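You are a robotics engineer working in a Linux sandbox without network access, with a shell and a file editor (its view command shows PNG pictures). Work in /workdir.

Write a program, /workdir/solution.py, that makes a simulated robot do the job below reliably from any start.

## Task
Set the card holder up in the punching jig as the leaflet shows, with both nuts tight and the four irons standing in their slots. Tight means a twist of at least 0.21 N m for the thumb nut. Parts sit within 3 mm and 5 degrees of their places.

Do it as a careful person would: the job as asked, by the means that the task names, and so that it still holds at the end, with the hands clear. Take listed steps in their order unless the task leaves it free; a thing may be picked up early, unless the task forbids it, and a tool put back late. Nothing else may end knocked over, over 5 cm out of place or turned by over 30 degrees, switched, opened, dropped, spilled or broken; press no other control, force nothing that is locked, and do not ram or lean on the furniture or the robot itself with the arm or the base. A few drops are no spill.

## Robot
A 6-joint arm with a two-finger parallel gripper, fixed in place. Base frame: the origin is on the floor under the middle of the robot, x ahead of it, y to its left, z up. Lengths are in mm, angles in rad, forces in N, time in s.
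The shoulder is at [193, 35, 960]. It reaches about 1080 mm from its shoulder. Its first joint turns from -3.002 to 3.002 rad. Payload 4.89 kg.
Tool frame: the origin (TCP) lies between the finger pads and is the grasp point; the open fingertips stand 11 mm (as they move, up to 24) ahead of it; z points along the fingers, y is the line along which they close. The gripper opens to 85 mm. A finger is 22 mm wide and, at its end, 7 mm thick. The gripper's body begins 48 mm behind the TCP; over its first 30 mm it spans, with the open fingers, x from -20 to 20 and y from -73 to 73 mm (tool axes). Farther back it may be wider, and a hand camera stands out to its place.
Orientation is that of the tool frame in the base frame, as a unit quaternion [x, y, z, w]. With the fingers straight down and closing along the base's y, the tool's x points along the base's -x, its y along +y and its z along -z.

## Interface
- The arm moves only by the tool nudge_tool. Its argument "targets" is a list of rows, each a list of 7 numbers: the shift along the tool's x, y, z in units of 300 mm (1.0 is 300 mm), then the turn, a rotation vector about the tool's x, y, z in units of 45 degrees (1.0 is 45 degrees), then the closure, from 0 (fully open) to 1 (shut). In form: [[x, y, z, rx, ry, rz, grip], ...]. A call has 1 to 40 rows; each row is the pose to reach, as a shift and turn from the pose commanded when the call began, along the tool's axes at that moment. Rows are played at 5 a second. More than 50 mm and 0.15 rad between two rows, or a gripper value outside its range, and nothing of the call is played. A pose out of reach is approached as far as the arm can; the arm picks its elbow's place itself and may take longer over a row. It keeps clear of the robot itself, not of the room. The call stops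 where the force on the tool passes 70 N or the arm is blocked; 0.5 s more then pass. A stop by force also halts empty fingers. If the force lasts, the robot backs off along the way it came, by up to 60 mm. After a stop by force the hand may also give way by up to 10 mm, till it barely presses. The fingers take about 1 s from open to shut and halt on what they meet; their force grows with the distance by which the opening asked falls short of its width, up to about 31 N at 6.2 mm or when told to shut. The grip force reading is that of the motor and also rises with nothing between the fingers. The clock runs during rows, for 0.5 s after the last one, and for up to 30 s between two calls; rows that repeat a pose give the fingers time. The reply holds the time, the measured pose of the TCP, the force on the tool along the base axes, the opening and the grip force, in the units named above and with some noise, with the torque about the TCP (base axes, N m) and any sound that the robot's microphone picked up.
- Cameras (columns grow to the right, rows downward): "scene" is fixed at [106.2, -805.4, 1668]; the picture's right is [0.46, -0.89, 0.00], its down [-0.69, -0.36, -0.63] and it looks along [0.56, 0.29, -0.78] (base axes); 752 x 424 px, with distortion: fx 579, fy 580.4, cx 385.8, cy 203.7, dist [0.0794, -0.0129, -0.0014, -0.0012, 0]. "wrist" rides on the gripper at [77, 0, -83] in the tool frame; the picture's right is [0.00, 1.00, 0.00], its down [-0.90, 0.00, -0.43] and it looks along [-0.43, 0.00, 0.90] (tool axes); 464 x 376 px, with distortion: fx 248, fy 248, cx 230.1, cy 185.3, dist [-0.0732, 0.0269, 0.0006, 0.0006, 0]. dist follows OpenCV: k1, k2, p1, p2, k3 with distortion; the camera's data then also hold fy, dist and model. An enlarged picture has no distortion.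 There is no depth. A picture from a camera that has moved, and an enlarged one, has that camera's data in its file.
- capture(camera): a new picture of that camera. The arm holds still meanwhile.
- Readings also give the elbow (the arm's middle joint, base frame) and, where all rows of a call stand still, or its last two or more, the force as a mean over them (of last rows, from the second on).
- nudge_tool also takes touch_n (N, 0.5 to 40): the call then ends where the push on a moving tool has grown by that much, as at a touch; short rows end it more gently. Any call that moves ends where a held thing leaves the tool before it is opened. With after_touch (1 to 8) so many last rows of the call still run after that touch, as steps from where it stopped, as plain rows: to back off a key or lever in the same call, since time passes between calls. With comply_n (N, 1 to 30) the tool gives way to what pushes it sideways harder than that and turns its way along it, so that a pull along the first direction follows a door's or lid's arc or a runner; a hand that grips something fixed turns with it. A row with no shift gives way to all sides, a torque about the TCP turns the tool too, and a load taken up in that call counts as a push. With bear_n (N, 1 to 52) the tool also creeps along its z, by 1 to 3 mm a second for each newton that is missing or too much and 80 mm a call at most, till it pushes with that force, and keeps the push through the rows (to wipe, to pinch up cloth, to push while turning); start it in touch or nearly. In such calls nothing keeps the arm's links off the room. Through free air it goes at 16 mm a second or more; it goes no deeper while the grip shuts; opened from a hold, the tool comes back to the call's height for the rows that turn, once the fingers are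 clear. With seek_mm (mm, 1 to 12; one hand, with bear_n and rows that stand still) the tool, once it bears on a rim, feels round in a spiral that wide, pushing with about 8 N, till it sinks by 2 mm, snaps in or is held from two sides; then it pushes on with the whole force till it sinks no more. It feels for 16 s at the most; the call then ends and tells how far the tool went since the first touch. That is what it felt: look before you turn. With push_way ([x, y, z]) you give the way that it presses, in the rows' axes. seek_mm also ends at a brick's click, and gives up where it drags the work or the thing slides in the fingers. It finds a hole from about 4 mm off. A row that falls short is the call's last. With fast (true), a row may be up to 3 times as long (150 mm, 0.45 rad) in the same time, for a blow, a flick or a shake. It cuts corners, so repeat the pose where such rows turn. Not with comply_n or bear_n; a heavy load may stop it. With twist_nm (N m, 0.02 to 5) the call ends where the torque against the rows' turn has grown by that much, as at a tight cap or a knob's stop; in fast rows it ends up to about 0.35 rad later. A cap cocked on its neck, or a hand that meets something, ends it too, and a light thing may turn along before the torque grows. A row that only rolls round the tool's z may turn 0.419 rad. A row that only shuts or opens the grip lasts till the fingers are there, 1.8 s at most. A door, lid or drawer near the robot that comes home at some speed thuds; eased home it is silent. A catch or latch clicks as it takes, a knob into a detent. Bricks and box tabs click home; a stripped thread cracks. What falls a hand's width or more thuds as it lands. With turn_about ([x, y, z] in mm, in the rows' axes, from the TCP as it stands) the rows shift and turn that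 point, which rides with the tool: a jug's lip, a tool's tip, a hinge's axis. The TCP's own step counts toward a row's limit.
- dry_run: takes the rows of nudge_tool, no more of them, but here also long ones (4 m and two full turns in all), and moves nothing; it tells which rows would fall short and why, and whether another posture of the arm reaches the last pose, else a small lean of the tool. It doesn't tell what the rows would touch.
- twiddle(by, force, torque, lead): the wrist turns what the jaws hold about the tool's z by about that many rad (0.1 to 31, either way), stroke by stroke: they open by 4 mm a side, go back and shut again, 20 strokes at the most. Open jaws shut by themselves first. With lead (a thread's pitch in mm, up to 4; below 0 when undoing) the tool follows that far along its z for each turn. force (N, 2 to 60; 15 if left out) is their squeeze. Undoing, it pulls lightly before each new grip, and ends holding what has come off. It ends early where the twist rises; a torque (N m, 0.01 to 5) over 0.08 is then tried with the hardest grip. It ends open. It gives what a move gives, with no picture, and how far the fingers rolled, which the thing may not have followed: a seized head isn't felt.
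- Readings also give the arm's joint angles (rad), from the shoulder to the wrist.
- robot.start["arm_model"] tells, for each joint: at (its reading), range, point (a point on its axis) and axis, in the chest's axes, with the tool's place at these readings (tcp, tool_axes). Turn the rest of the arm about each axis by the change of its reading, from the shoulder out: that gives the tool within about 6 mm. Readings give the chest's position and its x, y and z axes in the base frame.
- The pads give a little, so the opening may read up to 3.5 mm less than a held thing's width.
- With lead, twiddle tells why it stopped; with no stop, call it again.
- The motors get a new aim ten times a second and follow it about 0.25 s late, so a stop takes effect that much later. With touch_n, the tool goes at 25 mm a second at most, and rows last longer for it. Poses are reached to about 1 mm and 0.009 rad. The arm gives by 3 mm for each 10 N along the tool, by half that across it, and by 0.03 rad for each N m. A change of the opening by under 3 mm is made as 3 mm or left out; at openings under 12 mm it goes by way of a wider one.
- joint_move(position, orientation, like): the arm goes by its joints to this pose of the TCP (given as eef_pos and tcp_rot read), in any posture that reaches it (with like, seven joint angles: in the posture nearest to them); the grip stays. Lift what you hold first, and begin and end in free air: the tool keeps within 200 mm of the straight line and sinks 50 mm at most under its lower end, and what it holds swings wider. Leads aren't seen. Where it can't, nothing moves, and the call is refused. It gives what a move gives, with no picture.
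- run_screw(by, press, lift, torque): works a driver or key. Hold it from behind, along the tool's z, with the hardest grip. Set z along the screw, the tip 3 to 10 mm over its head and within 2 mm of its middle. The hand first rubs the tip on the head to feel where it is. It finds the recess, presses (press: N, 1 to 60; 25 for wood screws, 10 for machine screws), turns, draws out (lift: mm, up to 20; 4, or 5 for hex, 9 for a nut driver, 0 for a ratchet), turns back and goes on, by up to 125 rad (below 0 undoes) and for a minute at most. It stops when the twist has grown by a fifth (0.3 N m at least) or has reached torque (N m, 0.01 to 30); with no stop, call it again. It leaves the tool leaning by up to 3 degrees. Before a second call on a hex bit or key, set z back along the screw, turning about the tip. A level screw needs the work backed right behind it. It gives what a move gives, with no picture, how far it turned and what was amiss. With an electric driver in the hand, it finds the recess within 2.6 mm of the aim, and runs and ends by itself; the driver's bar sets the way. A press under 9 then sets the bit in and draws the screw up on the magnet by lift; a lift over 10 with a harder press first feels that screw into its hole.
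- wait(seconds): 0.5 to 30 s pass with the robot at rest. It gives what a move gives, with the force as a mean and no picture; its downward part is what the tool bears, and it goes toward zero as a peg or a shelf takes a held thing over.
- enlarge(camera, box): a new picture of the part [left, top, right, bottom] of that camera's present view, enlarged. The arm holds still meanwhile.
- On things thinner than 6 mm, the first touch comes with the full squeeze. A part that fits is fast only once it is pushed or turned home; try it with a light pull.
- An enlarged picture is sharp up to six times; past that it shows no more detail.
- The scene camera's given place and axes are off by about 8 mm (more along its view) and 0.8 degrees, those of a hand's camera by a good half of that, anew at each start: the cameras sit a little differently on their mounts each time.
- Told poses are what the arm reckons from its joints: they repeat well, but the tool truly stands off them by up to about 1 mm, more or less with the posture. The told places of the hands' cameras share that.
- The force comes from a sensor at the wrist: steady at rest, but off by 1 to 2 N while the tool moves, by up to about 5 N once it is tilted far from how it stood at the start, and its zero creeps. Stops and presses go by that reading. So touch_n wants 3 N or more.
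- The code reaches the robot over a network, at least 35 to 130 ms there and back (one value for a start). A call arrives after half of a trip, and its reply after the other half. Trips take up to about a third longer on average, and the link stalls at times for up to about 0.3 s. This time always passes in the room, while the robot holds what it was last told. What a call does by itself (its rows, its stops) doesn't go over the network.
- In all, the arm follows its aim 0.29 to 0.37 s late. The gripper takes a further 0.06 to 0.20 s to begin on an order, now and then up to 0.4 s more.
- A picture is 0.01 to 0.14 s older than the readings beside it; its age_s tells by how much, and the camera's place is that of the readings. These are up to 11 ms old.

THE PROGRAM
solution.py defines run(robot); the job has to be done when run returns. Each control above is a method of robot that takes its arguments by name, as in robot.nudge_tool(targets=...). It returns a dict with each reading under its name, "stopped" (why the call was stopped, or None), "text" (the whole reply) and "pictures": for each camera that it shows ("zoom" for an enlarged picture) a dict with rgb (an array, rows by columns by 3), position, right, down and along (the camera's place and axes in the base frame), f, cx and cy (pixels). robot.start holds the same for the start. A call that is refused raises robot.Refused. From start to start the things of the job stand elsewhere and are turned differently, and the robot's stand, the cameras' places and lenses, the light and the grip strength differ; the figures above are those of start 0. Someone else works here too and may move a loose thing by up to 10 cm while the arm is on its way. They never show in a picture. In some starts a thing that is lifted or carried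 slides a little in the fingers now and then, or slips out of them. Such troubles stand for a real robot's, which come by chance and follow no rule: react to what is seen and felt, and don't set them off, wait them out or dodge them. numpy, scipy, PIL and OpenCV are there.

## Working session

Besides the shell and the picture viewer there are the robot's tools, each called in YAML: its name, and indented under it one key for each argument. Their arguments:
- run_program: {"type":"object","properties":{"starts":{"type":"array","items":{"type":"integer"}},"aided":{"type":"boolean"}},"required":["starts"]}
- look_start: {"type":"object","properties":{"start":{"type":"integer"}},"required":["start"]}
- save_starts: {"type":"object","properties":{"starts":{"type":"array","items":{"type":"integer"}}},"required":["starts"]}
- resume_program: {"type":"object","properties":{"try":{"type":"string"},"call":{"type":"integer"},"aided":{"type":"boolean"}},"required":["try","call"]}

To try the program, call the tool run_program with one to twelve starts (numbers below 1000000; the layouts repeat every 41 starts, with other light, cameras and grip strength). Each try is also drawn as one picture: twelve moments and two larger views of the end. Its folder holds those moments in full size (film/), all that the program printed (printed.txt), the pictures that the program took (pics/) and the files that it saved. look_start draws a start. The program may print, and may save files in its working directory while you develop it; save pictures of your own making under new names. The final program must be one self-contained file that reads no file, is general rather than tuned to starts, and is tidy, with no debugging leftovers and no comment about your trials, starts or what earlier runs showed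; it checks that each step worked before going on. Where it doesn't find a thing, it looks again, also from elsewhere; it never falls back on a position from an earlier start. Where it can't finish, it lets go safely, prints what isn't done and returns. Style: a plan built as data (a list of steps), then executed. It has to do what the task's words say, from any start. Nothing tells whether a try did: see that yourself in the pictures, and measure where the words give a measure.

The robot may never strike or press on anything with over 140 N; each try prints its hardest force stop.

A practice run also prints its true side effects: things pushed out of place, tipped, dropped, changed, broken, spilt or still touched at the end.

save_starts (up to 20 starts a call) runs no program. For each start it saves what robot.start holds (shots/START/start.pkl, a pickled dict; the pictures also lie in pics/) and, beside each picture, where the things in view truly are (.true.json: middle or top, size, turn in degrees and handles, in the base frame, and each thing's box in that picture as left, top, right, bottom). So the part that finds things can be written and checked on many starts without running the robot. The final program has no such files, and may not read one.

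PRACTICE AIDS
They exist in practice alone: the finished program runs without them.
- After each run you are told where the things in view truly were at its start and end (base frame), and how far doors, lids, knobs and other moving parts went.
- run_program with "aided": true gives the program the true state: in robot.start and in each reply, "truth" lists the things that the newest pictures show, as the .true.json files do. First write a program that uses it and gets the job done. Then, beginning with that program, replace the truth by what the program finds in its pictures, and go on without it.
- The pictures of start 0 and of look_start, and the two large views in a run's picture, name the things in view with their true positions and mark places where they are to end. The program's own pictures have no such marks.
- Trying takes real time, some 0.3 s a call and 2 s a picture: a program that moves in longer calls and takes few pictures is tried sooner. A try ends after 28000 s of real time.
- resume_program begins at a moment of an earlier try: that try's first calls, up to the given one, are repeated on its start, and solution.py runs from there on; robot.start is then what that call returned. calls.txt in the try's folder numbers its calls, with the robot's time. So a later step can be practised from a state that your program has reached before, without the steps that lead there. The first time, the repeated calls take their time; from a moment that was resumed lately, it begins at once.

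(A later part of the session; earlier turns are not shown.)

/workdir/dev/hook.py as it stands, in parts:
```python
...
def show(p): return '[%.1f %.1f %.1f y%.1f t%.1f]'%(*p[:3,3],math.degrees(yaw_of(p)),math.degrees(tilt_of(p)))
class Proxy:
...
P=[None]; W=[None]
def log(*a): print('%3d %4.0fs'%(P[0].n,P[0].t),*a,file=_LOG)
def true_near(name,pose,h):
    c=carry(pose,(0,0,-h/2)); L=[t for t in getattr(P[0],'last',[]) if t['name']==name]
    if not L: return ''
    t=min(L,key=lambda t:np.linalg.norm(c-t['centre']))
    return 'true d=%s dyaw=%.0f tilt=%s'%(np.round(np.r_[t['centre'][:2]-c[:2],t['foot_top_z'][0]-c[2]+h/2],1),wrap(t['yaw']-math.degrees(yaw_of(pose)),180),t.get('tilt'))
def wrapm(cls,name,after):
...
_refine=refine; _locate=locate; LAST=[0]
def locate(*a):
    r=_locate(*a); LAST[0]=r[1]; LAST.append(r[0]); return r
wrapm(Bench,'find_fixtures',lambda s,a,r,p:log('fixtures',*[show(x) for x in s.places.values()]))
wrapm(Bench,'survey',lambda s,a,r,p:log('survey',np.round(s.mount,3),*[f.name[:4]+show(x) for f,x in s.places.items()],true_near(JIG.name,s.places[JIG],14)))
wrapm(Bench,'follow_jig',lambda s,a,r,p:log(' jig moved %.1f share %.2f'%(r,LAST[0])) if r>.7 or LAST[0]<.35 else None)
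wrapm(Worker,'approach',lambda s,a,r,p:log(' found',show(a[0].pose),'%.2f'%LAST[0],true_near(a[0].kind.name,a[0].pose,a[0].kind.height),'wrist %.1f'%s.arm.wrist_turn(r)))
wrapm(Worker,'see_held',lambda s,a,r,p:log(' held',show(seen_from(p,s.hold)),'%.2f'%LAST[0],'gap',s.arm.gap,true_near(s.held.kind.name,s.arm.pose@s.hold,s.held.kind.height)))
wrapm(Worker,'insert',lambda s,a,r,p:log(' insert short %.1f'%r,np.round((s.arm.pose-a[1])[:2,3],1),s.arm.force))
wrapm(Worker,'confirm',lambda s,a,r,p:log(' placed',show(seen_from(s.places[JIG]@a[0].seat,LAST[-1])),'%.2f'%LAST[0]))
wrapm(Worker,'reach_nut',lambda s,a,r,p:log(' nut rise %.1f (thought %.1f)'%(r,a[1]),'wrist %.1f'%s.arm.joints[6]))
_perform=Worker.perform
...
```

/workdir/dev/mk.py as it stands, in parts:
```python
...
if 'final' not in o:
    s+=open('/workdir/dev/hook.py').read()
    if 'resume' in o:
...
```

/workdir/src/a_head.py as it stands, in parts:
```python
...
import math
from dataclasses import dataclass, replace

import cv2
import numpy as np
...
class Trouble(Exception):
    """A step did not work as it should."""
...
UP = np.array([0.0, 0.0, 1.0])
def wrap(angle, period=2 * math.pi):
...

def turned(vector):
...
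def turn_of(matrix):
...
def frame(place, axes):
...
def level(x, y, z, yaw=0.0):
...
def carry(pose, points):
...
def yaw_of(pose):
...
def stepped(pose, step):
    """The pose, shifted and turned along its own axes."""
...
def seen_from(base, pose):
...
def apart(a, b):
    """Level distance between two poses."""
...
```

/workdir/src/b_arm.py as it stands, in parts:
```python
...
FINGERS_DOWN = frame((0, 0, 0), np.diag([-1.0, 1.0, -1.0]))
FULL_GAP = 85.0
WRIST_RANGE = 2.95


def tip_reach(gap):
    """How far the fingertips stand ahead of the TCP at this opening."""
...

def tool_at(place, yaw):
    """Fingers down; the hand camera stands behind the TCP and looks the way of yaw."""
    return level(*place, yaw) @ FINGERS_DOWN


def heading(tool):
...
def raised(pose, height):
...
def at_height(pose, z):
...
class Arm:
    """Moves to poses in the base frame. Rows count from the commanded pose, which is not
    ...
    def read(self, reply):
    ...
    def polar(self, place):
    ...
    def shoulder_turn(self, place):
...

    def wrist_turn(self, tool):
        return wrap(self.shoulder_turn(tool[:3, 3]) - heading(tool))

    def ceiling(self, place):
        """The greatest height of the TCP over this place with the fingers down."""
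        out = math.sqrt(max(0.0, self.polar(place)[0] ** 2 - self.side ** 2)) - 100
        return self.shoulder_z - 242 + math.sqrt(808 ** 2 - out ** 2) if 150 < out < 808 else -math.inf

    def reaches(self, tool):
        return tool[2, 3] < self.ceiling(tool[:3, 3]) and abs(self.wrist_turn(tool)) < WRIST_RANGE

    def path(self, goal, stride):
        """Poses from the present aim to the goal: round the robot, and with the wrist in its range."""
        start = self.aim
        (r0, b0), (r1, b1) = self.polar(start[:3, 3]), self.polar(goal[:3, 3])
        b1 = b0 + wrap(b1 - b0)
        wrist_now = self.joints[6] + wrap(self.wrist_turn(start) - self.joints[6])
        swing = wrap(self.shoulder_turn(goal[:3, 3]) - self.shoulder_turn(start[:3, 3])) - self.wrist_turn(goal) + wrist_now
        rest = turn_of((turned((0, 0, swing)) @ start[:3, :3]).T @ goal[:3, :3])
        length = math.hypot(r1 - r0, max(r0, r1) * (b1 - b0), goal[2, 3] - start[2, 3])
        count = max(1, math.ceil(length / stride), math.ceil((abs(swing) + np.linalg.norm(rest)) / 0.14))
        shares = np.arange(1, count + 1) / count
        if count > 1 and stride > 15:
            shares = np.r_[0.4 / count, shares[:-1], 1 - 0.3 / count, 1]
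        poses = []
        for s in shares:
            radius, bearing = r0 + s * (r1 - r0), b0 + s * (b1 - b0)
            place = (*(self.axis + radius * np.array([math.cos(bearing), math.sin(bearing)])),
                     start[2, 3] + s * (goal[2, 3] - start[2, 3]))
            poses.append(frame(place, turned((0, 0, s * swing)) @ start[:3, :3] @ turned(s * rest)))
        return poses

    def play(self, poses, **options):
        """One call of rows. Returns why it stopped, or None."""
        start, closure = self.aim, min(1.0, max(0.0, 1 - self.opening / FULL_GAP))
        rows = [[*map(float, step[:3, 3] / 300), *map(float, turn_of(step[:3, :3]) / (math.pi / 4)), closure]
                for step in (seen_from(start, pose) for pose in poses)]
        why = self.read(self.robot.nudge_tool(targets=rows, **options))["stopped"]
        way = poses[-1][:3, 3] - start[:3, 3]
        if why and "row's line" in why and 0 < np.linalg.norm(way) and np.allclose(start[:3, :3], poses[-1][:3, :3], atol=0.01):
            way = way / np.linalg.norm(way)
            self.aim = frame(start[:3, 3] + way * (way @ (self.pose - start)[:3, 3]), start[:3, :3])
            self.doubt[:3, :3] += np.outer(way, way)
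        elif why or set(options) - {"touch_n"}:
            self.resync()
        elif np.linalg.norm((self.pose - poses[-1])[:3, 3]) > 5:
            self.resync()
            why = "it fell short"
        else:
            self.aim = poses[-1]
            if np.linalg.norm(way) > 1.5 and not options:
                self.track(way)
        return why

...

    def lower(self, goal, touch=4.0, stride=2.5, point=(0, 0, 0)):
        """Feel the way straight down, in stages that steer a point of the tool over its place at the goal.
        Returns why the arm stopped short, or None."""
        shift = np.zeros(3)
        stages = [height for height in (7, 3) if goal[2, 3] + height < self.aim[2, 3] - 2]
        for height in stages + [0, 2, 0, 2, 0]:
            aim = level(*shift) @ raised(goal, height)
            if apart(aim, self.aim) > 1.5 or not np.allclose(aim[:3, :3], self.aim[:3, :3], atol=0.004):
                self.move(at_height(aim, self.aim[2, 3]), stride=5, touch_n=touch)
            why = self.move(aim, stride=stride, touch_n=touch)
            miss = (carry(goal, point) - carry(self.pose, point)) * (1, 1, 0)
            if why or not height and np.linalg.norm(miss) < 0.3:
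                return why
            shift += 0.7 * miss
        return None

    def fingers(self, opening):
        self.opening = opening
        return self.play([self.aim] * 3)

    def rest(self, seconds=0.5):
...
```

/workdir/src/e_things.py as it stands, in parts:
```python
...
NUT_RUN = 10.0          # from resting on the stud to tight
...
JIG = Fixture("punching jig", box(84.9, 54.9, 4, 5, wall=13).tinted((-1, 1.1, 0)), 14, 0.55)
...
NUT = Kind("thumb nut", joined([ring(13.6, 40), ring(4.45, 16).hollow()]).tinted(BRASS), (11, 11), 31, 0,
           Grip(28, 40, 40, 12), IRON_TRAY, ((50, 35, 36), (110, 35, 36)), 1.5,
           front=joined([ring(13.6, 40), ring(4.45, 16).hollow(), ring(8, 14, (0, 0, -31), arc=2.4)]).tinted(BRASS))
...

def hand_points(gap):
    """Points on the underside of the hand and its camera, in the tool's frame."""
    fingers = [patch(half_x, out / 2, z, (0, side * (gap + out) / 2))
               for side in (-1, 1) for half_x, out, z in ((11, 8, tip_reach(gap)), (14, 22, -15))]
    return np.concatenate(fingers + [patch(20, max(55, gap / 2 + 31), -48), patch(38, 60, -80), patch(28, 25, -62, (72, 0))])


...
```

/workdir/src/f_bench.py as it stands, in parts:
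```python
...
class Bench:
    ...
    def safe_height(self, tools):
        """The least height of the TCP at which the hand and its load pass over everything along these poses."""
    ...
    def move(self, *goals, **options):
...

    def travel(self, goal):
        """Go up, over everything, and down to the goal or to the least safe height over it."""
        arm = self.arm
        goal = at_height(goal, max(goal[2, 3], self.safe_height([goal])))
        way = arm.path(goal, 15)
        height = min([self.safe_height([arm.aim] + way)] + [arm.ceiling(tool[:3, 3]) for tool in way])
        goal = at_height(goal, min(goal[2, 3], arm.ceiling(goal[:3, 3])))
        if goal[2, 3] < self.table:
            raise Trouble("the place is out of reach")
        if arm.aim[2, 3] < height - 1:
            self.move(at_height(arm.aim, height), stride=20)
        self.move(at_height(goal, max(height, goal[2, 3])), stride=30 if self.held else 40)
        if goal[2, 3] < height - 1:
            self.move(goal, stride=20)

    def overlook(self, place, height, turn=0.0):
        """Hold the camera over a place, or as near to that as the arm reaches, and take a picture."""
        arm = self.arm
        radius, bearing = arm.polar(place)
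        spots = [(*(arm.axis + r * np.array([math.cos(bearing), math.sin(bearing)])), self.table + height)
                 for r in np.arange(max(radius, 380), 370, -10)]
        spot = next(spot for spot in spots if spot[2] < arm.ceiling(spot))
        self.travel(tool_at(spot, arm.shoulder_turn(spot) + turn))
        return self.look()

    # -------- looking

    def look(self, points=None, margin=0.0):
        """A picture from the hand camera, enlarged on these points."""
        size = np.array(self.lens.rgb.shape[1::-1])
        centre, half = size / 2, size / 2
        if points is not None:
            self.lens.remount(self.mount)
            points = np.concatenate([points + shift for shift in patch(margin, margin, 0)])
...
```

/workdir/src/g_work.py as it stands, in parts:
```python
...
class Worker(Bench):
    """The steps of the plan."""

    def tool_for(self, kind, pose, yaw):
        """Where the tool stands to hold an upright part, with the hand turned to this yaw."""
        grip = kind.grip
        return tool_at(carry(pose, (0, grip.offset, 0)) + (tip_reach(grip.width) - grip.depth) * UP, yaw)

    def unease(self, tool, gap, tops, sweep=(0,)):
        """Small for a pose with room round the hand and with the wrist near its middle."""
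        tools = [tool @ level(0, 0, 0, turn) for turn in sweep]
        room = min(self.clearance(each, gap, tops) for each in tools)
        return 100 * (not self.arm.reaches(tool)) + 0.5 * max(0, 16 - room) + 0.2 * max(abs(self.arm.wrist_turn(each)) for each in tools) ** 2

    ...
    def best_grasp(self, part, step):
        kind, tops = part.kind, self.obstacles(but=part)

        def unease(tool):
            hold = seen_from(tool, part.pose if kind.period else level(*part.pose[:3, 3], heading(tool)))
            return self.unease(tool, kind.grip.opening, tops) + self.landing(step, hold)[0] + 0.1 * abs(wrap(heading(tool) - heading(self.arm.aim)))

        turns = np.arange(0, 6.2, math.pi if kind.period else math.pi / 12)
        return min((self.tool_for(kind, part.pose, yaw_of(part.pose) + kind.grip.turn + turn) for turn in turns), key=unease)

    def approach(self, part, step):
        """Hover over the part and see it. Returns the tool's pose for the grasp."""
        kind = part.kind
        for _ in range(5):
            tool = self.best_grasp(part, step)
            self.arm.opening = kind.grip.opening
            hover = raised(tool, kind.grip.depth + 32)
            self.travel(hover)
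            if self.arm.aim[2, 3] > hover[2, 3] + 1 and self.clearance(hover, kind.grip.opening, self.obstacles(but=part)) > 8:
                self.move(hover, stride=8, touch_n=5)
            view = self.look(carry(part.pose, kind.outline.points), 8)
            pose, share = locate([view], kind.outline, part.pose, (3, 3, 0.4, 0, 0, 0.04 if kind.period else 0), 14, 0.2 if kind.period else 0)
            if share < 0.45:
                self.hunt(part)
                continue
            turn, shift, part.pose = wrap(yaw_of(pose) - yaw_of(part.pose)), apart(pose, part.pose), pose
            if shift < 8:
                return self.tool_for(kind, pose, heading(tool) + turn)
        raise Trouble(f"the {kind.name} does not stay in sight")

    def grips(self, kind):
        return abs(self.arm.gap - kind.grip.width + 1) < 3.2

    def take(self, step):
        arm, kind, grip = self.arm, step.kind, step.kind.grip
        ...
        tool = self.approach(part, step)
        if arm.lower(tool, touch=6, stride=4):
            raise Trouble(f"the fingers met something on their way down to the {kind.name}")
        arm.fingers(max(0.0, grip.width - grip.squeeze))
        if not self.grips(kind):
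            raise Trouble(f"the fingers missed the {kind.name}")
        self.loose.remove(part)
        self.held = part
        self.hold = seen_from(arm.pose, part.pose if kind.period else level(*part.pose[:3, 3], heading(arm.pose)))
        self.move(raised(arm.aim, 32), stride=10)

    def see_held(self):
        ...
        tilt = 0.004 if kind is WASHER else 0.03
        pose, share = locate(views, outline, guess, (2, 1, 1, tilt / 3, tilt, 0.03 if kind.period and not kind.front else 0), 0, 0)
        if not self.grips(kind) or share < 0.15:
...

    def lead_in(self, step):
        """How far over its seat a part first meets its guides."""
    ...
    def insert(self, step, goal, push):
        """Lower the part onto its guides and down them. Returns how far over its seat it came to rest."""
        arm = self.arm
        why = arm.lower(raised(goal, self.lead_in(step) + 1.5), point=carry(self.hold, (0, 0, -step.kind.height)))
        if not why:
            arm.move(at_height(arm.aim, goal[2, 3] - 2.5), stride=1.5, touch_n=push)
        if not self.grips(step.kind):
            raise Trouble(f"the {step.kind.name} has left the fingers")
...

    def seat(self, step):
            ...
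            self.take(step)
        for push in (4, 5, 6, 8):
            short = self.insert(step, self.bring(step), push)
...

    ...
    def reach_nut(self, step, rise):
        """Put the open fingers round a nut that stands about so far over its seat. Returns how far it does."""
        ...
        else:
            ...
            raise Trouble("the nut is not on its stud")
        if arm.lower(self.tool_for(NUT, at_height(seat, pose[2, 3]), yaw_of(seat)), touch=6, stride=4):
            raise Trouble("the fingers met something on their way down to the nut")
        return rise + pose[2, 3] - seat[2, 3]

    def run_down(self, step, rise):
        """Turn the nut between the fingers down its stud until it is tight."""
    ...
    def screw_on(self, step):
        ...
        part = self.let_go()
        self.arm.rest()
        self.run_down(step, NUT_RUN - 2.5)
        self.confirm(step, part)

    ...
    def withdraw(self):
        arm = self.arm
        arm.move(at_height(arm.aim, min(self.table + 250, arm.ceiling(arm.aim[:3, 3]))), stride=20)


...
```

```bash
cd /workdir; cat $(ls -d runs/*_start0 | tail -1)/log.txt | cut -c1-400
```

```text
 51   94s A (0, 0.0, 0) [-0.44 -0.47  0.  ] [ 1.8  0.8 -0. ] aim [0. 0. 0.]
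 52   95s A (0, 0.4, 0) [-0.48 -0.38  0.  ] [ 1.8  0.8 -0. ] aim [-0.   0.4  0. ]
 53   96s A (0, 0.8, 0) [ 0.26  0.63 -0.1 ] [ 1.8  0.8 -0. ] aim [-0.   0.8  0. ]
 54   97s A (0, 1.2, 0) [ 0.3   0.54 -0.1 ] [ 1.8  0.8 -0. ] aim [-0.   1.2  0. ]
 55   99s A (0, 1.6, 0) [-0.49  1.06 -0.1 ] [ 1.8  0.8 -0. ] aim [0.  1.6 0. ]
 56  100s A (0, 2.0, 0) [0.03 1.85 0.1 ] [ 1.8  0.8 -0. ] aim [0. 2. 0.]
 57  101s B (0, 2.0, -2) [ 0.12  1.89 -2.3 ] [ 1.8  0.8 -0. ] aim [ 0.  2. -2.]
 58  103s B (0, 1.6, 0) [-0.62  1.1   0.2 ] [ 1.8  0.8 -0. ] aim [0.  1.6 0. ]
 59  104s B (0, 1.2, -2) [ 0.26  0.41 -2.1 ] [ 1.8  0.8 -0. ] aim [-0.   1.2 -2. ]
 60  105s B (0, 0.8, 0) [0.39 0.58 0.1 ] [ 1.8  0.8 -0. ] aim [-0.   0.8  0. ]
 61  107s B (0, 0.4, -2) [-0.53 -0.51 -2.3 ] [ 1.8  0.8 -0. ] aim [-0.   0.4 -2. ]
 62  108s B (0, 0.0, 0) [ 0.53 -1.12 -0.1 ] [ 1.8  0.8 -0. ] aim [-0.  0.  0.]
 63  110s C (0, 0, -4) [ 0.36 -0.76 -4.  ] [ 1.8  0.8 -0. ] aim [-0.  0. -4.]
 64  112s C (0, 0, -8) [ 0.45 -0.71 -8.2 ] [ 1.8  0.8 -0. ] aim [-0.  0. -8.]
 65  113s C (0, 0, -12) [  0.49  -0.81 -11.9 ] [ 1.8  0.8 -0. ] aim [ -0.   0. -12.]
 66  115s C (0, 0, -16) [  0.5   -0.58 -15.9 ] [ 1.8  0.8 -0. ] aim [ -0.   0. -16.]
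 67  117s rest [  0.41  -0.62 -15.8 ]
 68  119s D (0, 0, 0) [ 0.27 -0.58  0.3 ] [ 1.8  0.8 -0. ] aim [ 0.13 -0.28  0.13]
 69  122s D (0, 0, -16) [  0.32  -0.44 -16.2 ] [ 1.8  0.8 -0. ] aim [ -0.   0. -16.]
 70  124s D (0, 0, 0) [ 0.19 -0.39  0.3 ] [ 1.8  0.8 -0. ] aim [ 0.07 -0.14  0.09]
 71  127s D (0, 0, -16) [  0.06  -0.35 -16.3 ] [ 1.8  0.8 -0. ] aim [ -0.   0. -16.]
 72  129s D (0, 0, 0) [ 0.06 -0.12 -0.3 ] [ 1.8  0.8 -0. ] aim [ 0.02 -0.04 -0.07]
 73  132s D (0, 0, -16) [  0.1   -0.21 -16.  ] [ 1.8  0.8 -0. ] aim [ -0.   0. -16.]
 74  134s E (0, 3, 0) [-0.57  2.89  0.  ] [-4. -6. -0.] aim [-0.16  3.    0.  ]
 75  136s E (0, 0, -6) [ 0.51 -0.13 -6.1 ] [-4. -6. -0.] aim [-0.  0. -6.]
 76  139s E (0, 0, -16) [  0.34   0.23 -16.  ] [-4. -6. -0.] aim [ -0.   0. -16.]
 77  140s E (0, -3, 0) [-0.24 -3.25 -0.5 ] [-4. -6. -0.] aim [-0.09 -3.02 -0.09]
 78  142s E (0, 0, -6) [-0.44 -0.47 -6.3 ] [ 3.7  1.5 -0. ] aim [-0.  0. -6.]
 79  145s E (0, 0, -16) [ -0.12  -0.43 -15.8 ] [ 3.7  1.5 -0. ] aim [ -0.   0. -16.]
 80  147s E (0, 3, 0) [ 0.68  3.04 -0.5 ] [ 1.8  0.8 -0. ] aim [ 0.13  3.   -0.08]
 81  149s E (0, 0, -6) [ 0.42 -0.18 -5.9 ] [ 2.9  3.4 -0. ] aim [-0.  0. -6.]
 82  151s E (0, 0, -16) [  0.51  -0.13 -15.6 ] [ 3.7  1.5 -0. ] aim [ -0.   0. -16.]
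 83  153s E (0, -3, 0) [ 0.14 -3.84 -0.3 ] [ 3.7  1.5 -0. ] aim [ 0.03 -3.16 -0.04]
 84  155s E (0, 0, -6) [ 0.24 -0.04 -5.8 ] [ 2.9  3.4 -0. ] aim [ 0. -0. -6.]
 85  158s E (0, 0, -16) [  0.56  -0.   -16.  ] [ 3.7  1.5 -0. ] aim [  0.  -0. -16.]
 86  159s F (0.0, 0, -16) [  0.47  -0.04 -15.9 ] [ 3.7  1.5 -0. ] aim [  0.  -0. -16.]
 87  160s F (0.4, 0, -18) [  0.52   0.09 -18.  ] [ 3.7  1.5 -0. ] aim [  0.4  -0.  -18. ]
 88  162s F (0.8, 0, -16) [  0.46  -0.27 -15.7 ] [ 3.7  1.5 -0. ] aim [  0.8  -0.  -16. ]
 89  163s F (1.2, 0, -18) [  1.55   0.24 -17.7 ] [ 2.9  3.4 -0. ] aim [  1.2  -0.  -18. ]
 90  168s G (0, 0, 0) [0.43 0.27 0.  ] [ 3.7  1.5 -0. ] aim [ 0.08  0.02 -0.  ]
 91  172s G (0, 0, -16) [  0.56   0.22 -15.8 ] [ 3.7  1.5 -0. ] aim [  0.08   0.02 -15.98]
 92  176s G (0, 0, 0) [-0.05  0.6   0.  ] [ 3.7  1.5 -0. ] aim [-0.    0.07 -0.  ]
 93  180s G (0, 0, -16) [ -0.25  -0.16 -16.1 ] [ 3.7  1.5 -0. ] aim [ -0.03  -0.03 -16.01]
 94  185s G (0, 0, 0) [-0.12 -0.21  0.1 ] [-4. -6. -0.] aim [-0.03 -0.01  0.01]
 95  189s G (0, 0, -16) [ -0.03  -0.17 -16.  ] [-4. -6. -0.] aim [-1.0e-02 -1.0e-02 -1.6e+01]
 95  189s time: 189.2
eef_pos: [828.9, -359.4, 872.9]
tcp_rot: [0.043, 0.999, -0.003, 0.002]
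wrist_force: [0.4, 0.4, 0.8]
moment: [-0.05, 0.05, 0.0]
finger_gap: 72.1
finger_force: 0.1
joint angles: [-0.595, 0.983, 0.0, 0.798, 1.785, 1.573, -0.51]
elbow: [357.0, -192.1, 1195.9]
joints allow a turn about the tool's z of: [3.491, -2.443]
chest position: [0.1, -0.0, 959.8]
chest axes: [[1.0, 0.0, 0.0], [0.0, 1.0, 0.0], [0.0, 0.0, 1.0]]
 97  193s time: 192.9
eef_pos: [842.6, -365.1, 1038.3]
tcp_rot: [0.043, 0.999, -0.001, 0.003]
wrist_force: [0.0, 0.3, 0.3]
moment: [-0.04, -0.01, -0.01]
finger_gap: 72.1
finger_force: 0.1
joint angles: [-0.593, 1.159, 0.0, 0.019, 1.183, 1.569, -0.508]
elbow: [386.8, -211.9, 1130.2]
out of reach, approached as far as the arm can: row 2 (row 2: joint 3 at its end (1 is at the shoulder); short by 26.0 mm and 0.0 rad)
joints allow a turn about the tool's z of: [3.491, -2.443]
chest position: [0.1, -0.0, 959.8]
chest axes: [[1.0, 0.0, 0.0], [0.0, 1.0, 0.0], [0.0, 0.0, 1.0]]
 98  194s [-0.1  0.   0.1]
 99  195s [ -0.3   -0.29 150.2 ]
```

```bash
cd /workdir && cat > dev/x1.py <<'E'
def run(robot):
    P[0]=Proxy(robot); w=Worker(P[0]); a=w.arm; J=w.places[JIG]
    t=tool_at(carry(J,(54,-14,125)),heading(a.aim))
    w.travel(t); a.track=lambda way:None
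    R=turned((0,0,math.radians(27.4)))
    def rel(p): return np.round((p-t)[:3,3]@R,2)
    def rot(p): return np.round(1000*turn_of(p[:3,:3]@t[:3,:3].T)@R,1)
    rng=np.random.default_rng(0)
    for d,q in ((2.6,0.025),(4,0.04),(8,0.06)):
        for k in range(5):
            sg=rng.choice([-1,1],6)*rng.uniform(1,1.2,6)
            off=frame(t[:3,3]+R@(d*sg[:3]),turned(R@(q*sg[3:]))@t[:3,:3])
            a.play([off,off,t,t]); log(d,rel(a.pose),rot(a.pose))
    for k in range(4):
        off=frame(t[:3,3]+turned((0,0,k*.4))@R@[6,0,3],t[:3,:3]); a.play([off,off,t,t]); log('dir',k,rel(a.pose),rot(a.pose))
    off=frame(t[:3,3]+R@[4,4,4],turned(R@[.04,.04,.04])@t[:3,:3]); a.play([off,off,t,t]); log(rel(a.pose),rot(a.pose))
    for k in range(1,5): a.move(raised(t,-7.3*k),stride=1.5,touch_n=4); log('down',rel(a.pose),rot(a.pose))
E
python3 dev/mk.py resume=015_start0:1 extra=dev/x1.py
```

```text
resume at call 49
```

resume_program:
  try: "015_start0"
  call: 49

```text
start 0: the program ran to its end; ended at 133 s after 25 calls; force stops 0; side effects: none; picture: runs/017_start0/film.png
truly, at the start (base frame, mm): punching jig middle [775.0, -340.0, 775.0], turned -5.0 degrees; punching pad middle [693.0, 76.0, 760.0], turned -98.0 degrees; tan back panel middle [671.0, -47.0, 764.0], turned -102.0 degrees; brown pocket panel middle [649.0, -170.0, 764.0], turned -97.0 degrees; clear guide plate middle [650.0, -535.0, 779.0], turned -87.0 degrees; fibre washer middle [573.0, -493.0, 765.0], turned -87.0 degrees; fibre washer middle [576.0, -543.0, 765.0], turned -87.0 degrees; narrow stitching iron middle [578.0, -683.0, 807.0], turned -87.0 degrees; narrow stitching iron middle [574.0, -593.0, 807.0], turned -87.0 degrees; wide stitching iron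 middle [580.0, -728.0, 807.0], turned -87.0 degrees; wide stitching iron middle [576.0, -638.0, 807.0], turned -87.0 degrees; thumb nut middle [661.0, -654.0, 770.0], turned -87.0 degrees; thumb nut middle [664.0, -714.0, 770.0], turned -87.0 degrees
truly, at the end (base frame, mm): punching jig middle [775.0, -340.0, 775.0], turned -5.0 degrees; punching pad middle [775.0, -340.0, 769.0], turned 175.0 degrees; tan back panel middle [671.0, -47.0, 764.0], turned -102.0 degrees; brown pocket panel middle [649.0, -170.0, 764.0], turned -97.0 degrees; clear guide plate middle [650.0, -535.0, 779.0], turned -87.0 degrees; fibre washer middle [573.0, -493.0, 765.0], turned -87.0 degrees; fibre washer middle [576.0, -543.0, 765.0], turned -87.0 degrees; narrow stitching iron middle [578.0, -683.0, 807.0], turned -87.0 degrees; narrow stitching iron middle [574.0, -593.0, 807.0], turned -87.0 degrees; wide stitching iron middle [580.0, -728.0, 807.0], turned -87.0 degrees; wide stitching iron middle [576.0, -638.0, 807.0], turned -87.0 degrees; thumb nut middle [661.0, -654.0, 770.0], turned -87.0 degrees; thumb nut middle [664.0, -714.0, 770.0], turned -87.0 degrees; tape backing scrap middle [988.0, -451.0, 750.0], its own corners [[972.0, -449.0, 750.0], [973.0, -458.0, 750.0], [1002.0, -453.0, 750.0], [1000.0, -446.0, 750.0]], 100% lying open; pencil middle [1024.0, -438.0, 754.0], turned -176.0 degrees; leather card holder middle [1006.0, -232.0, 751.0], turned -69.0 degrees
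```

```bash
cd /workdir && cat $(ls -d runs/*_start0 | tail -1)/log.txt | cut -c10-200
```

```text
 2.6 [-0.78 -0.2   0.1 ] [-3.  -5.2 -0. ]
 2.6 [-0.32  0.46  0.2 ] [ 4.2 -4.7 -0. ]
 2.6 [-0.59  0.38  0.1 ] [ 5.2 -3.  -2. ]
 2.6 [-0.1   0.01 -0.2 ] [ 4.2 -4.7 -4. ]
 2.6 [-0.59  0.38 -0.1 ] [ 4.2 -4.7 -2. ]
 4 [-0.18  0.5   0.3 ] [ 0.  0. -0.]
 4 [ 0.48  0.05 -0.3 ] [-1.  -1.7 -0. ]
 4 [ 0.16 -0.35  0.2 ] [ 0.  0. -2.]
 4 [-0.64  0.06 -0.5 ] [ 0.5 -7.2  2. ]
 4 [-0.37  0.15 -0.3 ] [-1.3 -6.2  2. ]
 8 [-0.11 -0.44 -0.1 ] [ 2.5 -3.7 -2. ]
 8 [-0.32  0.24  0.2 ] [ 2.5 -3.7 -2. ]
 8 [-0.55  0.24 -0.1 ] [ 1.7 -1.  -0. ]
 8 [ 0.11 -0.66 -0.1 ] [ 1.7 -1.  -2. ]
 8 [-0.06 -0.12 -0.2 ] [-0.3 -4.5  2. ]
 dir 0 [-0.46 -0.03 -0.3 ] [-0.3 -4.5 -0. ]
 dir 1 [-0.51 -0.12 -0.2 ] [-0.3 -4.5 -0. ]
 dir 2 [-0.55 -0.21 -0.1 ] [-0.3 -4.5 -0. ]
 dir 3 [-0.55  0.02 -0.1 ] [-0.3 -4.5 -0. ]
 [-0.01 -0.04  0.3 ] [ 5.2 -3.   2. ]
 down [-0.28  0.1  -7.5 ] [ 5.2 -3.   2. ]
 down [ -0.14   0.15 -14.5 ] [ 5.2 -3.   2. ]
 down [  0.08  -0.08 -21.9 ] [ 5.2 -3.   2. ]
 down [  0.08   0.14 -29.2 ] [ 5.2 -3.   2. ]
```

```bash
cd /workdir && python3 - <<'E'
s=open('src/b_arm.py').read()
s=s.replace('''def tool_at(place, yaw):
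    """Fingers down; the hand camera stands behind the TCP and looks the way of yaw."""
    return level(*place, yaw) @ FINGERS_DOWN
''','''def tool_at(place, yaw, lean=0.0):
    """Fingers down, or leaning the way of yaw; the hand camera stands behind the TCP and looks that way."""
    return stepped(level(*place, yaw), (0, 0, 0, 0, -lean, 0)) @ FINGERS_DOWN
''')
s=s.replace('''WRIST_RANGE = 2.95
''','''WRIST_RANGE = 2.95
WRIST_BACK, WRIST_LINK, STRETCH = 242.0, 100.0, 810.0
''')
i=s.index("    def wrist_turn(");j=s.index("    def path(")
s=s[:i]+'''    def wrist_turn(self, tool):
        return wrap(self.shoulder_turn(carry(tool, (0, 0, -WRIST_BACK))) - heading(tool))

    def ceiling(self, tool):
        """The greatest height at which the arm reaches this place with the tool turned so."""
        wrist = carry(at_height(tool, 0), (0, 0, -WRIST_BACK))
        turn = self.shoulder_turn(wrist)
        ahead = np.array([math.cos(turn), math.sin(turn)])
        slope = math.atan2(tool[:2, 2] @ ahead, -tool[2, 2])
        out = (wrist[:2] - self.axis) @ ahead - WRIST_LINK * math.cos(slope)
        if not 150 < out < STRETCH:
            return 0.0
        return self.shoulder_z - wrist[2] + WRIST_LINK * math.sin(slope) + math.sqrt(STRETCH ** 2 - out ** 2)

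    def reaches(self, tool):
        return tool[2, 3] < self.ceiling(tool) and abs(self.wrist_turn(tool)) < WRIST_RANGE

'''+s[j:]
s=s.replace("swing = wrap(self.shoulder_turn(goal[:3, 3]) - self.shoulder_turn(start[:3, 3])) - self.wrist_turn(goal) + wrist_now\n",
"swing = wrap(self.shoulder_turn(goal[:3, 3]) - self.shoulder_turn(start[:3, 3])) - self.wrist_turn(goal) + wrist_now\n        swing += wrap(heading(goal) - heading(start) - swing)\n")
s=s.replace('''            if np.linalg.norm(way) > 1.5 and not options:
''','''            if not options and any(apart(pose, start) > 1.5 or abs(pose[2, 0] - start[2, 0]) + abs(pose[2, 1] - start[2, 1]) > 0.01 for pose in poses):
''')
i=s.index("    def lower(");j=s.index("    def fingers(")
s=s[:i]+'''    def settle(self, goal, point, within):
        """The arm comes to rest up to a millimetre off its aim, and elsewhere after each little nod.
        Nod until this point of the tool stands over its place at the goal."""
        for count in range(12):
            if np.linalg.norm((carry(goal, point) - carry(self.pose, point))[:2]) < within + 0.02 * count:
                return
            nod = stepped(goal, (0, 0, 0, 0.02 * math.cos(2.4 * count), 0.02 * math.sin(2.4 * count), 0))
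            self.play([nod, nod, goal, goal])

'''+s[j:]
open('src/b_arm.py','w').write(s)

s=open('src/f_bench.py').read()
i=s.index("    def travel(");j=s.index("    # -------- looking")
s=s[:i]+'''    def travel(self, goal):
        """Go up, over everything, and down to the goal or to the least safe height over it."""
        arm = self.arm
        goal = at_height(goal, min(max(goal[2, 3], self.safe_height([goal])), arm.ceiling(goal)))
        if goal[2, 3] < self.table + 20:
            raise Trouble("the place is out of reach")
        way = [arm.aim] + arm.path(goal, 15)
        height = self.safe_height(way)
        free = [tool for tool in way if arm.ceiling(tool) > height] or [max(way, key=arm.ceiling)]
        stops = [at_height(tool, max(tool[2, 3], min(height, arm.ceiling(tool)))) for tool in (way[0], free[0], free[-1], goal)]
        for stop in stops + [goal]:
            if not np.allclose(stop, arm.aim, atol=0.02):
                self.move(stop, stride=20 if apart(stop, arm.aim) < 3 else 30 if self.held else 40)

    def overlook(self, place, height, turn=0.0):
        """Hold the camera over a place, or as near to that as the arm reaches, and take a picture."""
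        arm = self.arm
        radius, bearing = arm.polar(place)
        spots = [(*(arm.axis + r * np.array([math.cos(bearing), math.sin(bearing)])), self.table + height)
                 for r in np.arange(max(radius, 380), 370, -10)]
        self.travel(next(filter(arm.reaches, (tool_at(spot, arm.shoulder_turn(spot) + turn) for spot in spots))))
        return self.look()

'''+s[j:]
open('src/f_bench.py','w').write(s)

s=open('src/g_work.py').read()
s=s.replace('''    def tool_for(self, kind, pose, yaw):
        """Where the tool stands to hold an upright part, with the hand turned to this yaw."""
        grip = kind.grip
        return tool_at(carry(pose, (0, grip.offset, 0)) + (tip_reach(grip.width) - grip.depth) * UP, yaw)
''','''    def tool_for(self, kind, pose, yaw, lean=0.0):
        """Where the tool stands to hold an upright part, with the hand turned and leaning so."""
        grip = kind.grip
        return tool_at(carry(pose, (0, grip.offset, -grip.depth / 2)), yaw, lean) @ level(0, 0, grip.depth / 2 - tip_reach(grip.width))
''')
s=s.replace("return 100 * (not self.arm.reaches(tool))","return 100 * (not self.arm.reaches(raised(tool, 70)))")
s=s.replace('''        turns = np.arange(0, 6.2, math.pi if kind.period else math.pi / 12)
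        return min((self.tool_for(kind, part.pose, yaw_of(part.pose) + kind.grip.turn + turn) for turn in turns), key=unease)
''','''        grasps = []
        for lean in (0, 0.12, 0.24, 0.36, 0.48):
            tools = [self.tool_for(kind, part.pose, yaw_of(part.pose) + kind.grip.turn + turn, lean)
                     for turn in np.arange(0, 6.2, math.pi if kind.period else math.pi / 12)]
            grasps += [(unease(tool) + 12 * lean, tool) for tool in tools if self.arm.reaches(raised(tool, 70))]
            if any(cost < 5 for cost, _ in grasps):
                break
        if not grasps:
            raise Trouble(f"the {kind.name} is out of reach")
        return min(grasps, key=lambda grasp: grasp[0])[1]
''')
s=s.replace('''            turn, shift, part.pose = wrap(yaw_of(pose) - yaw_of(part.pose)), apart(pose, part.pose), pose
            if shift < 8:
                return self.tool_for(kind, pose, heading(tool) + turn)
''','''            was, part.pose = part.pose, pose
            if apart(pose, was) < 8:
                return pose @ seen_from(was, tool)
''')
s=s.replace('''        if arm.lower(tool, touch=6, stride=4):
            raise Trouble(f"the fingers met something on their way down to the {kind.name}")
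''','''        self.descend(tool, 0.6)
''')
s=s.replace('''    def grips(self, kind):''','''    def descend(self, tool, within):
        """Bring the open fingers straight down to this pose."""
        over = at_height(tool, self.arm.aim[2, 3])
        self.move(over, stride=10)
        self.arm.settle(over, (0, 0, 20), within)
        if self.arm.move(tool, stride=4, touch_n=6):
            raise Trouble("the fingers met something on their way down")

    def grips(self, kind):''')
s=s.replace('''        if arm.lower(self.tool_for(NUT, at_height(seat, pose[2, 3]), yaw_of(seat)), touch=6, stride=4):
            raise Trouble("the fingers met something on their way down to the nut")
''','''        self.descend(self.tool_for(NUT, at_height(seat, pose[2, 3]), yaw_of(seat)), 0.35)
''')
s=s.replace('''        why = arm.lower(raised(goal, self.lead_in(step) + 1.5), point=carry(self.hold, (0, 0, -step.kind.height)))
        if not why:
            arm.move(at_height(arm.aim, goal[2, 3] - 2.5), stride=1.5, touch_n=push)
''','''        mouth = raised(goal, self.lead_in(step) + 4)
        self.move(at_height(goal, max(arm.aim[2, 3], mouth[2, 3])), stride=10)
        if not arm.move(mouth, stride=2.5, touch_n=4):
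            arm.settle(mouth, carry(self.hold, (0, 0, -step.kind.height)), 0.22)
            arm.move(raised(goal, -2.5), stride=1.5, touch_n=push)
''')
s=s.replace("(2, 1, 1, tilt / 3, tilt,","(2, 1, 0.15, tilt / 3, tilt,")
s=s.replace("for push in (4, 5, 6, 8):","for push in (5, 7, 9, 11):")
s=s.replace('''        self.arm.rest()
        self.run_down(step, NUT_RUN - 2.5)
''','''        self.loose.remove(part)
        self.run_down(step, self.reach_nut(step, NUT_RUN - 2.5))
        self.loose.insert(0, part)
''')
s=s.replace("min(self.table + 250, arm.ceiling(arm.aim[:3, 3]))","max(arm.aim[2, 3], min(self.table + 250, arm.ceiling(arm.aim)))")
open('src/g_work.py','w').write(s)
s=open('src/e_things.py').read()
s=s.replace("def hand_points(gap):","@lru_cache(maxsize=None)\ndef hand_points(gap):")
open('src/e_things.py','w').write(s)
s=open('src/a_head.py').read()
s=s.replace("from dataclasses import dataclass, replace\n","from dataclasses import dataclass, replace\nfrom functools import lru_cache\n")
open('src/a_head.py','w').write(s)

s=open('dev/hook.py').read()
s=s.replace("def locate(*a):\n    r=_locate(*a); LAST[0]=r[1]; LAST.append(r[0]); return r",
"""def locate(*a):
    r=_locate(*a); LAST[0]=r[1]; LAST.append(r[0]); ARGS[0]=a; return r
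ARGS=[0]
def wide():
    v,o,g,sg=ARGS[0][:4]; p,sh=_refine(v,o,g,(4,1,4,.02,.1,sg[5]),3); return 'wide'+show(seen_from(g,p))+'%.2f'%sh
_settle=Arm.settle
def settle(s,g,pt,w):
    n=P[0].n; _settle(s,g,pt,w)
    if w<.3: log('  settle',P[0].n-n,np.round((carry(s.pose,pt)-carry(g,pt))[:2],2))
Arm.settle=settle""")
s=s.replace("'%.2f'%LAST[0],'gap',s.arm.gap,","'%.2f'%LAST[0],wide(),'gap',s.arm.gap,")
s=s.replace("'wrist %.1f'%s.arm.wrist_turn(r)))","'wrist %.1f lean %.2f'%(s.arm.wrist_turn(r),math.acos(min(1,-r[2,2])))))")
s=s.replace("log('survey',np.round(s.mount,3),","log('survey',np.round(s.mount*[1,1,1,1e3,1e3,1e3],1),")
s=s.replace("return 'true d=%s dyaw=%.0f tilt=%s'%","return 'T%s y%.0f t%s'%")
open('dev/hook.py','w').write(s)
E
python3 dev/mk.py
```

```text
(no output)
```

run_program:
  starts: [3,8]
  aided: true

```text
start 3: the program ran to its end; ended at 78 s after 42 calls; force stops 0; side effects: none; picture: runs/018_start3/film.png
truly, at the start (base frame, mm): punching jig middle [681.0, -378.0, 775.0], turned 28.0 degrees; punching pad middle [641.0, 63.0, 760.0], turned -79.0 degrees; tan back panel middle [660.0, -61.0, 764.0], turned -83.0 degrees; brown pocket panel middle [680.0, -184.0, 764.0], turned -78.0 degrees; clear guide plate middle [664.0, -575.0, 779.0], turned -95.0 degrees; fibre washer middle [593.0, -524.0, 765.0], turned -95.0 degrees; fibre washer middle [589.0, -573.0, 765.0], turned -95.0 degrees; narrow stitching iron middle [574.0, -713.0, 807.0], turned -95.0 degrees; narrow stitching iron middle [581.0, -623.0, 807.0], turned -95.0 degrees; wide stitching iron middle [570.0, -757.0, 807.0], turned -95.0 degrees; wide stitching iron middle [577.0, -668.0, 807.0], turned -95.0 degrees; thumb nut middle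 [659.0, -695.0, 770.0], turned -95.0 degrees; thumb nut middle [654.0, -754.0, 770.0], turned -95.0 degrees
truly, at the end (base frame, mm): punching jig middle [681.0, -378.0, 775.0], turned 28.0 degrees; punching pad middle [641.0, 63.0, 760.0], turned -79.0 degrees; tan back panel middle [660.0, -61.0, 764.0], turned -83.0 degrees; brown pocket panel middle [680.0, -184.0, 764.0], turned -78.0 degrees; clear guide plate middle [664.0, -575.0, 779.0], turned -95.0 degrees; fibre washer middle [593.0, -524.0, 765.0], turned -95.0 degrees; fibre washer middle [589.0, -573.0, 765.0], turned -95.0 degrees; narrow stitching iron middle [574.0, -713.0, 807.0], turned -95.0 degrees; narrow stitching iron middle [581.0, -623.0, 807.0], turned -95.0 degrees; wide stitching iron middle [570.0, -757.0, 807.0], turned -95.0 degrees; wide stitching iron middle [577.0, -668.0, 807.0], turned -95.0 degrees; thumb nut middle [659.0, -695.0, 770.0], turned -95.0 degrees; thumb nut middle [654.0, -754.0, 770.0], turned -95.0 degrees
Stopped: the arm stopped: it fell short. Not done: lay the punching pad; lay the tan back panel; lay the brown pocket panel; lay the clear guide plate; lay the left fibre washer; lay the right fibre washer; screw on the left thumb nut; screw on the right thumb nut; tighten the left thumb nut; tighten the right thumb nut; stand the left narrow stitching iron; stand the right narrow stitching iron; stand the left wide stitching iron; stand the right wide stitching iron

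start 8: the program ran to its end; ended at 143 s after 91 calls; force stops 0; side effects: none; picture: runs/018_start8/film.png
truly, at the start (base frame, mm): punching jig middle [221.0, 693.0, 775.0], turned 9.0 degrees; punching pad middle [-231.0, 655.0, 760.0], turned -9.0 degrees; tan back panel middle [-108.0, 631.0, 764.0], turned -13.0 degrees; brown pocket panel middle [14.0, 607.0, 764.0], turned -8.0 degrees; clear guide plate middle [410.0, 620.0, 779.0], turned 0.0 degrees; fibre washer middle [365.0, 545.0, 765.0], turned 0.0 degrees; fibre washer middle [415.0, 545.0, 765.0], turned 0.0 degrees; narrow stitching iron middle [555.0, 541.0, 807.0], turned 0.0 degrees; narrow stitching iron middle [465.0, 541.0, 807.0], turned 0.0 degrees; wide stitching iron middle [600.0, 541.0, 807.0], turned 0.0 degrees; wide stitching iron middle [510.0, 541.0, 807.0], turned 0.0 degrees; thumb nut middle [530.0, 625.0, 770.0], turned 0.0 degrees; thumb nut middle [590.0, 625.0, 770.0], turned 0.0 degrees; iron tray middle [480.0, 590.0, 765.0], turned 0.0 degrees
truly, at the end (base frame, mm): punching jig middle [221.0, 693.0, 775.0], turned 9.0 degrees; punching pad middle [220.0, 693.0, 769.0], turned -170.0 degrees; tan back panel middle [104.0, 687.0, 763.0], turned -115.0 degrees; brown pocket panel middle [14.0, 607.0, 764.0], turned -8.0 degrees; clear guide plate middle [410.0, 620.0, 779.0], turned 0.0 degrees; fibre washer middle [365.0, 545.0, 765.0], turned 0.0 degrees; fibre washer middle [415.0, 545.0, 765.0], turned 0.0 degrees; narrow stitching iron middle [465.0, 541.0, 807.0], turned 0.0 degrees; wide stitching iron middle [600.0, 541.0, 807.0], turned 0.0 degrees; wide stitching iron middle [510.0, 541.0, 807.0], turned 0.0 degrees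; thumb nut middle [530.0, 625.0, 770.0], turned 0.0 degrees; thumb nut middle [590.0, 625.0, 770.0], turned 0.0 degrees; tape backing scrap middle [301.0, 938.0, 750.0], its own corners [[299.0, 922.0, 750.0], [308.0, 923.0, 750.0], [303.0, 952.0, 750.0], [296.0, 950.0, 750.0]], 100% lying open; pencil middle [288.0, 974.0, 754.0], turned -86.0 degrees; iron tray middle [480.0, 590.0, 765.0], turned 0.0 degrees; leather card holder middle [82.0, 956.0, 751.0], turned 21.0 degrees
lay the tan back panel: the arm stopped: stopped in row 16: the held thing left the tool; the commanded pose is now the measured one
lay the tan back panel: the tan back panel is not in the fingers as it should be
lay the tan back panel: the tan back panel is not in the fingers as it should be
Stopped: could not lay the tan back panel. Not done: lay the tan back panel; lay the brown pocket panel; lay the clear guide plate; lay the left fibre washer; lay the right fibre washer; screw on the left thumb nut; screw on the right thumb nut; tighten the left thumb nut; tighten the right thumb nut; stand the left narrow stitching iron; stand the right narrow stitching iron; stand the left wide stitching iron; stand the right wide stitching iron
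```

```bash
cd /workdir; cat $(ls -d runs/*_start3 | tail -1)/log.txt | cut -c1-170
```

```text
 41   76s PRINT Stopped: the arm stopped: it fell short. Not done: lay the punching pad; lay the tan back panel; lay the brown pocket panel; lay the clear guide plate; la
 42   78s END real 61s
```

```bash
cd /workdir && ls . src dev runs && wc -l src/*.py dev/*.py
```

```text
.:
dev
pics
runs
shots
solution.py
src
start0
tmp

dev:
e1.py
e2.py
e3.py
e4.py
e5.py
g1.py
g2.py
g3.py
g4.py
geo.py
hook.py
lib.py
lib2.py
mk.py
mont.py
s1.py
s2.py
s3.py
s4.py
t1.py
t2.py
t3.py
t4.py
t5.py
t6.py
t7.py
t8.py
u1.py
x1.py

runs:
002_start0
003_start0
004_start2
005_start2
006_start2
007_start2
008_start2
009_start2
010_start2
011_start2
012_start2
013_start2
014_start0
014_start1
014_start10
014_start14
014_start16
014_start3
014_start4
014_start5
014_start6
014_start7
014_start8
014_start9
015_start0
016_start0
017_start0
018_start3
018_start8

src:
a_head.py
b_arm.py
c_eye.py
d_search.py
e_things.py
f_bench.py
g_work.py
   72 src/a_head.py
  170 src/b_arm.py
  171 src/c_eye.py
   67 src/d_search.py
  150 src/e_things.py
  189 src/f_bench.py
  267 src/g_work.py
   25 dev/e1.py
   41 dev/e2.py
    5 dev/e3.py
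   27 dev/e4.py
   25 dev/e5.py
   17 dev/g1.py
   33 dev/g2.py
   15 dev/g3.py
   36 dev/g4.py
   51 dev/geo.py
   88 dev/hook.py
   47 dev/lib.py
   12 dev/lib2.py
   11 dev/mk.py
   16 dev/mont.py
   17 dev/s1.py
   15 dev/s2.py
   13 dev/s3.py
   13 dev/s4.py
   25 dev/t1.py
   59 dev/t2.py
   24 dev/t3.py
   13 dev/t4.py
   55 dev/t5.py
   23 dev/t6.py
   13 dev/t7.py
   26 dev/t8.py
   51 dev/u1.py
   17 dev/x1.py
 1899 total
```

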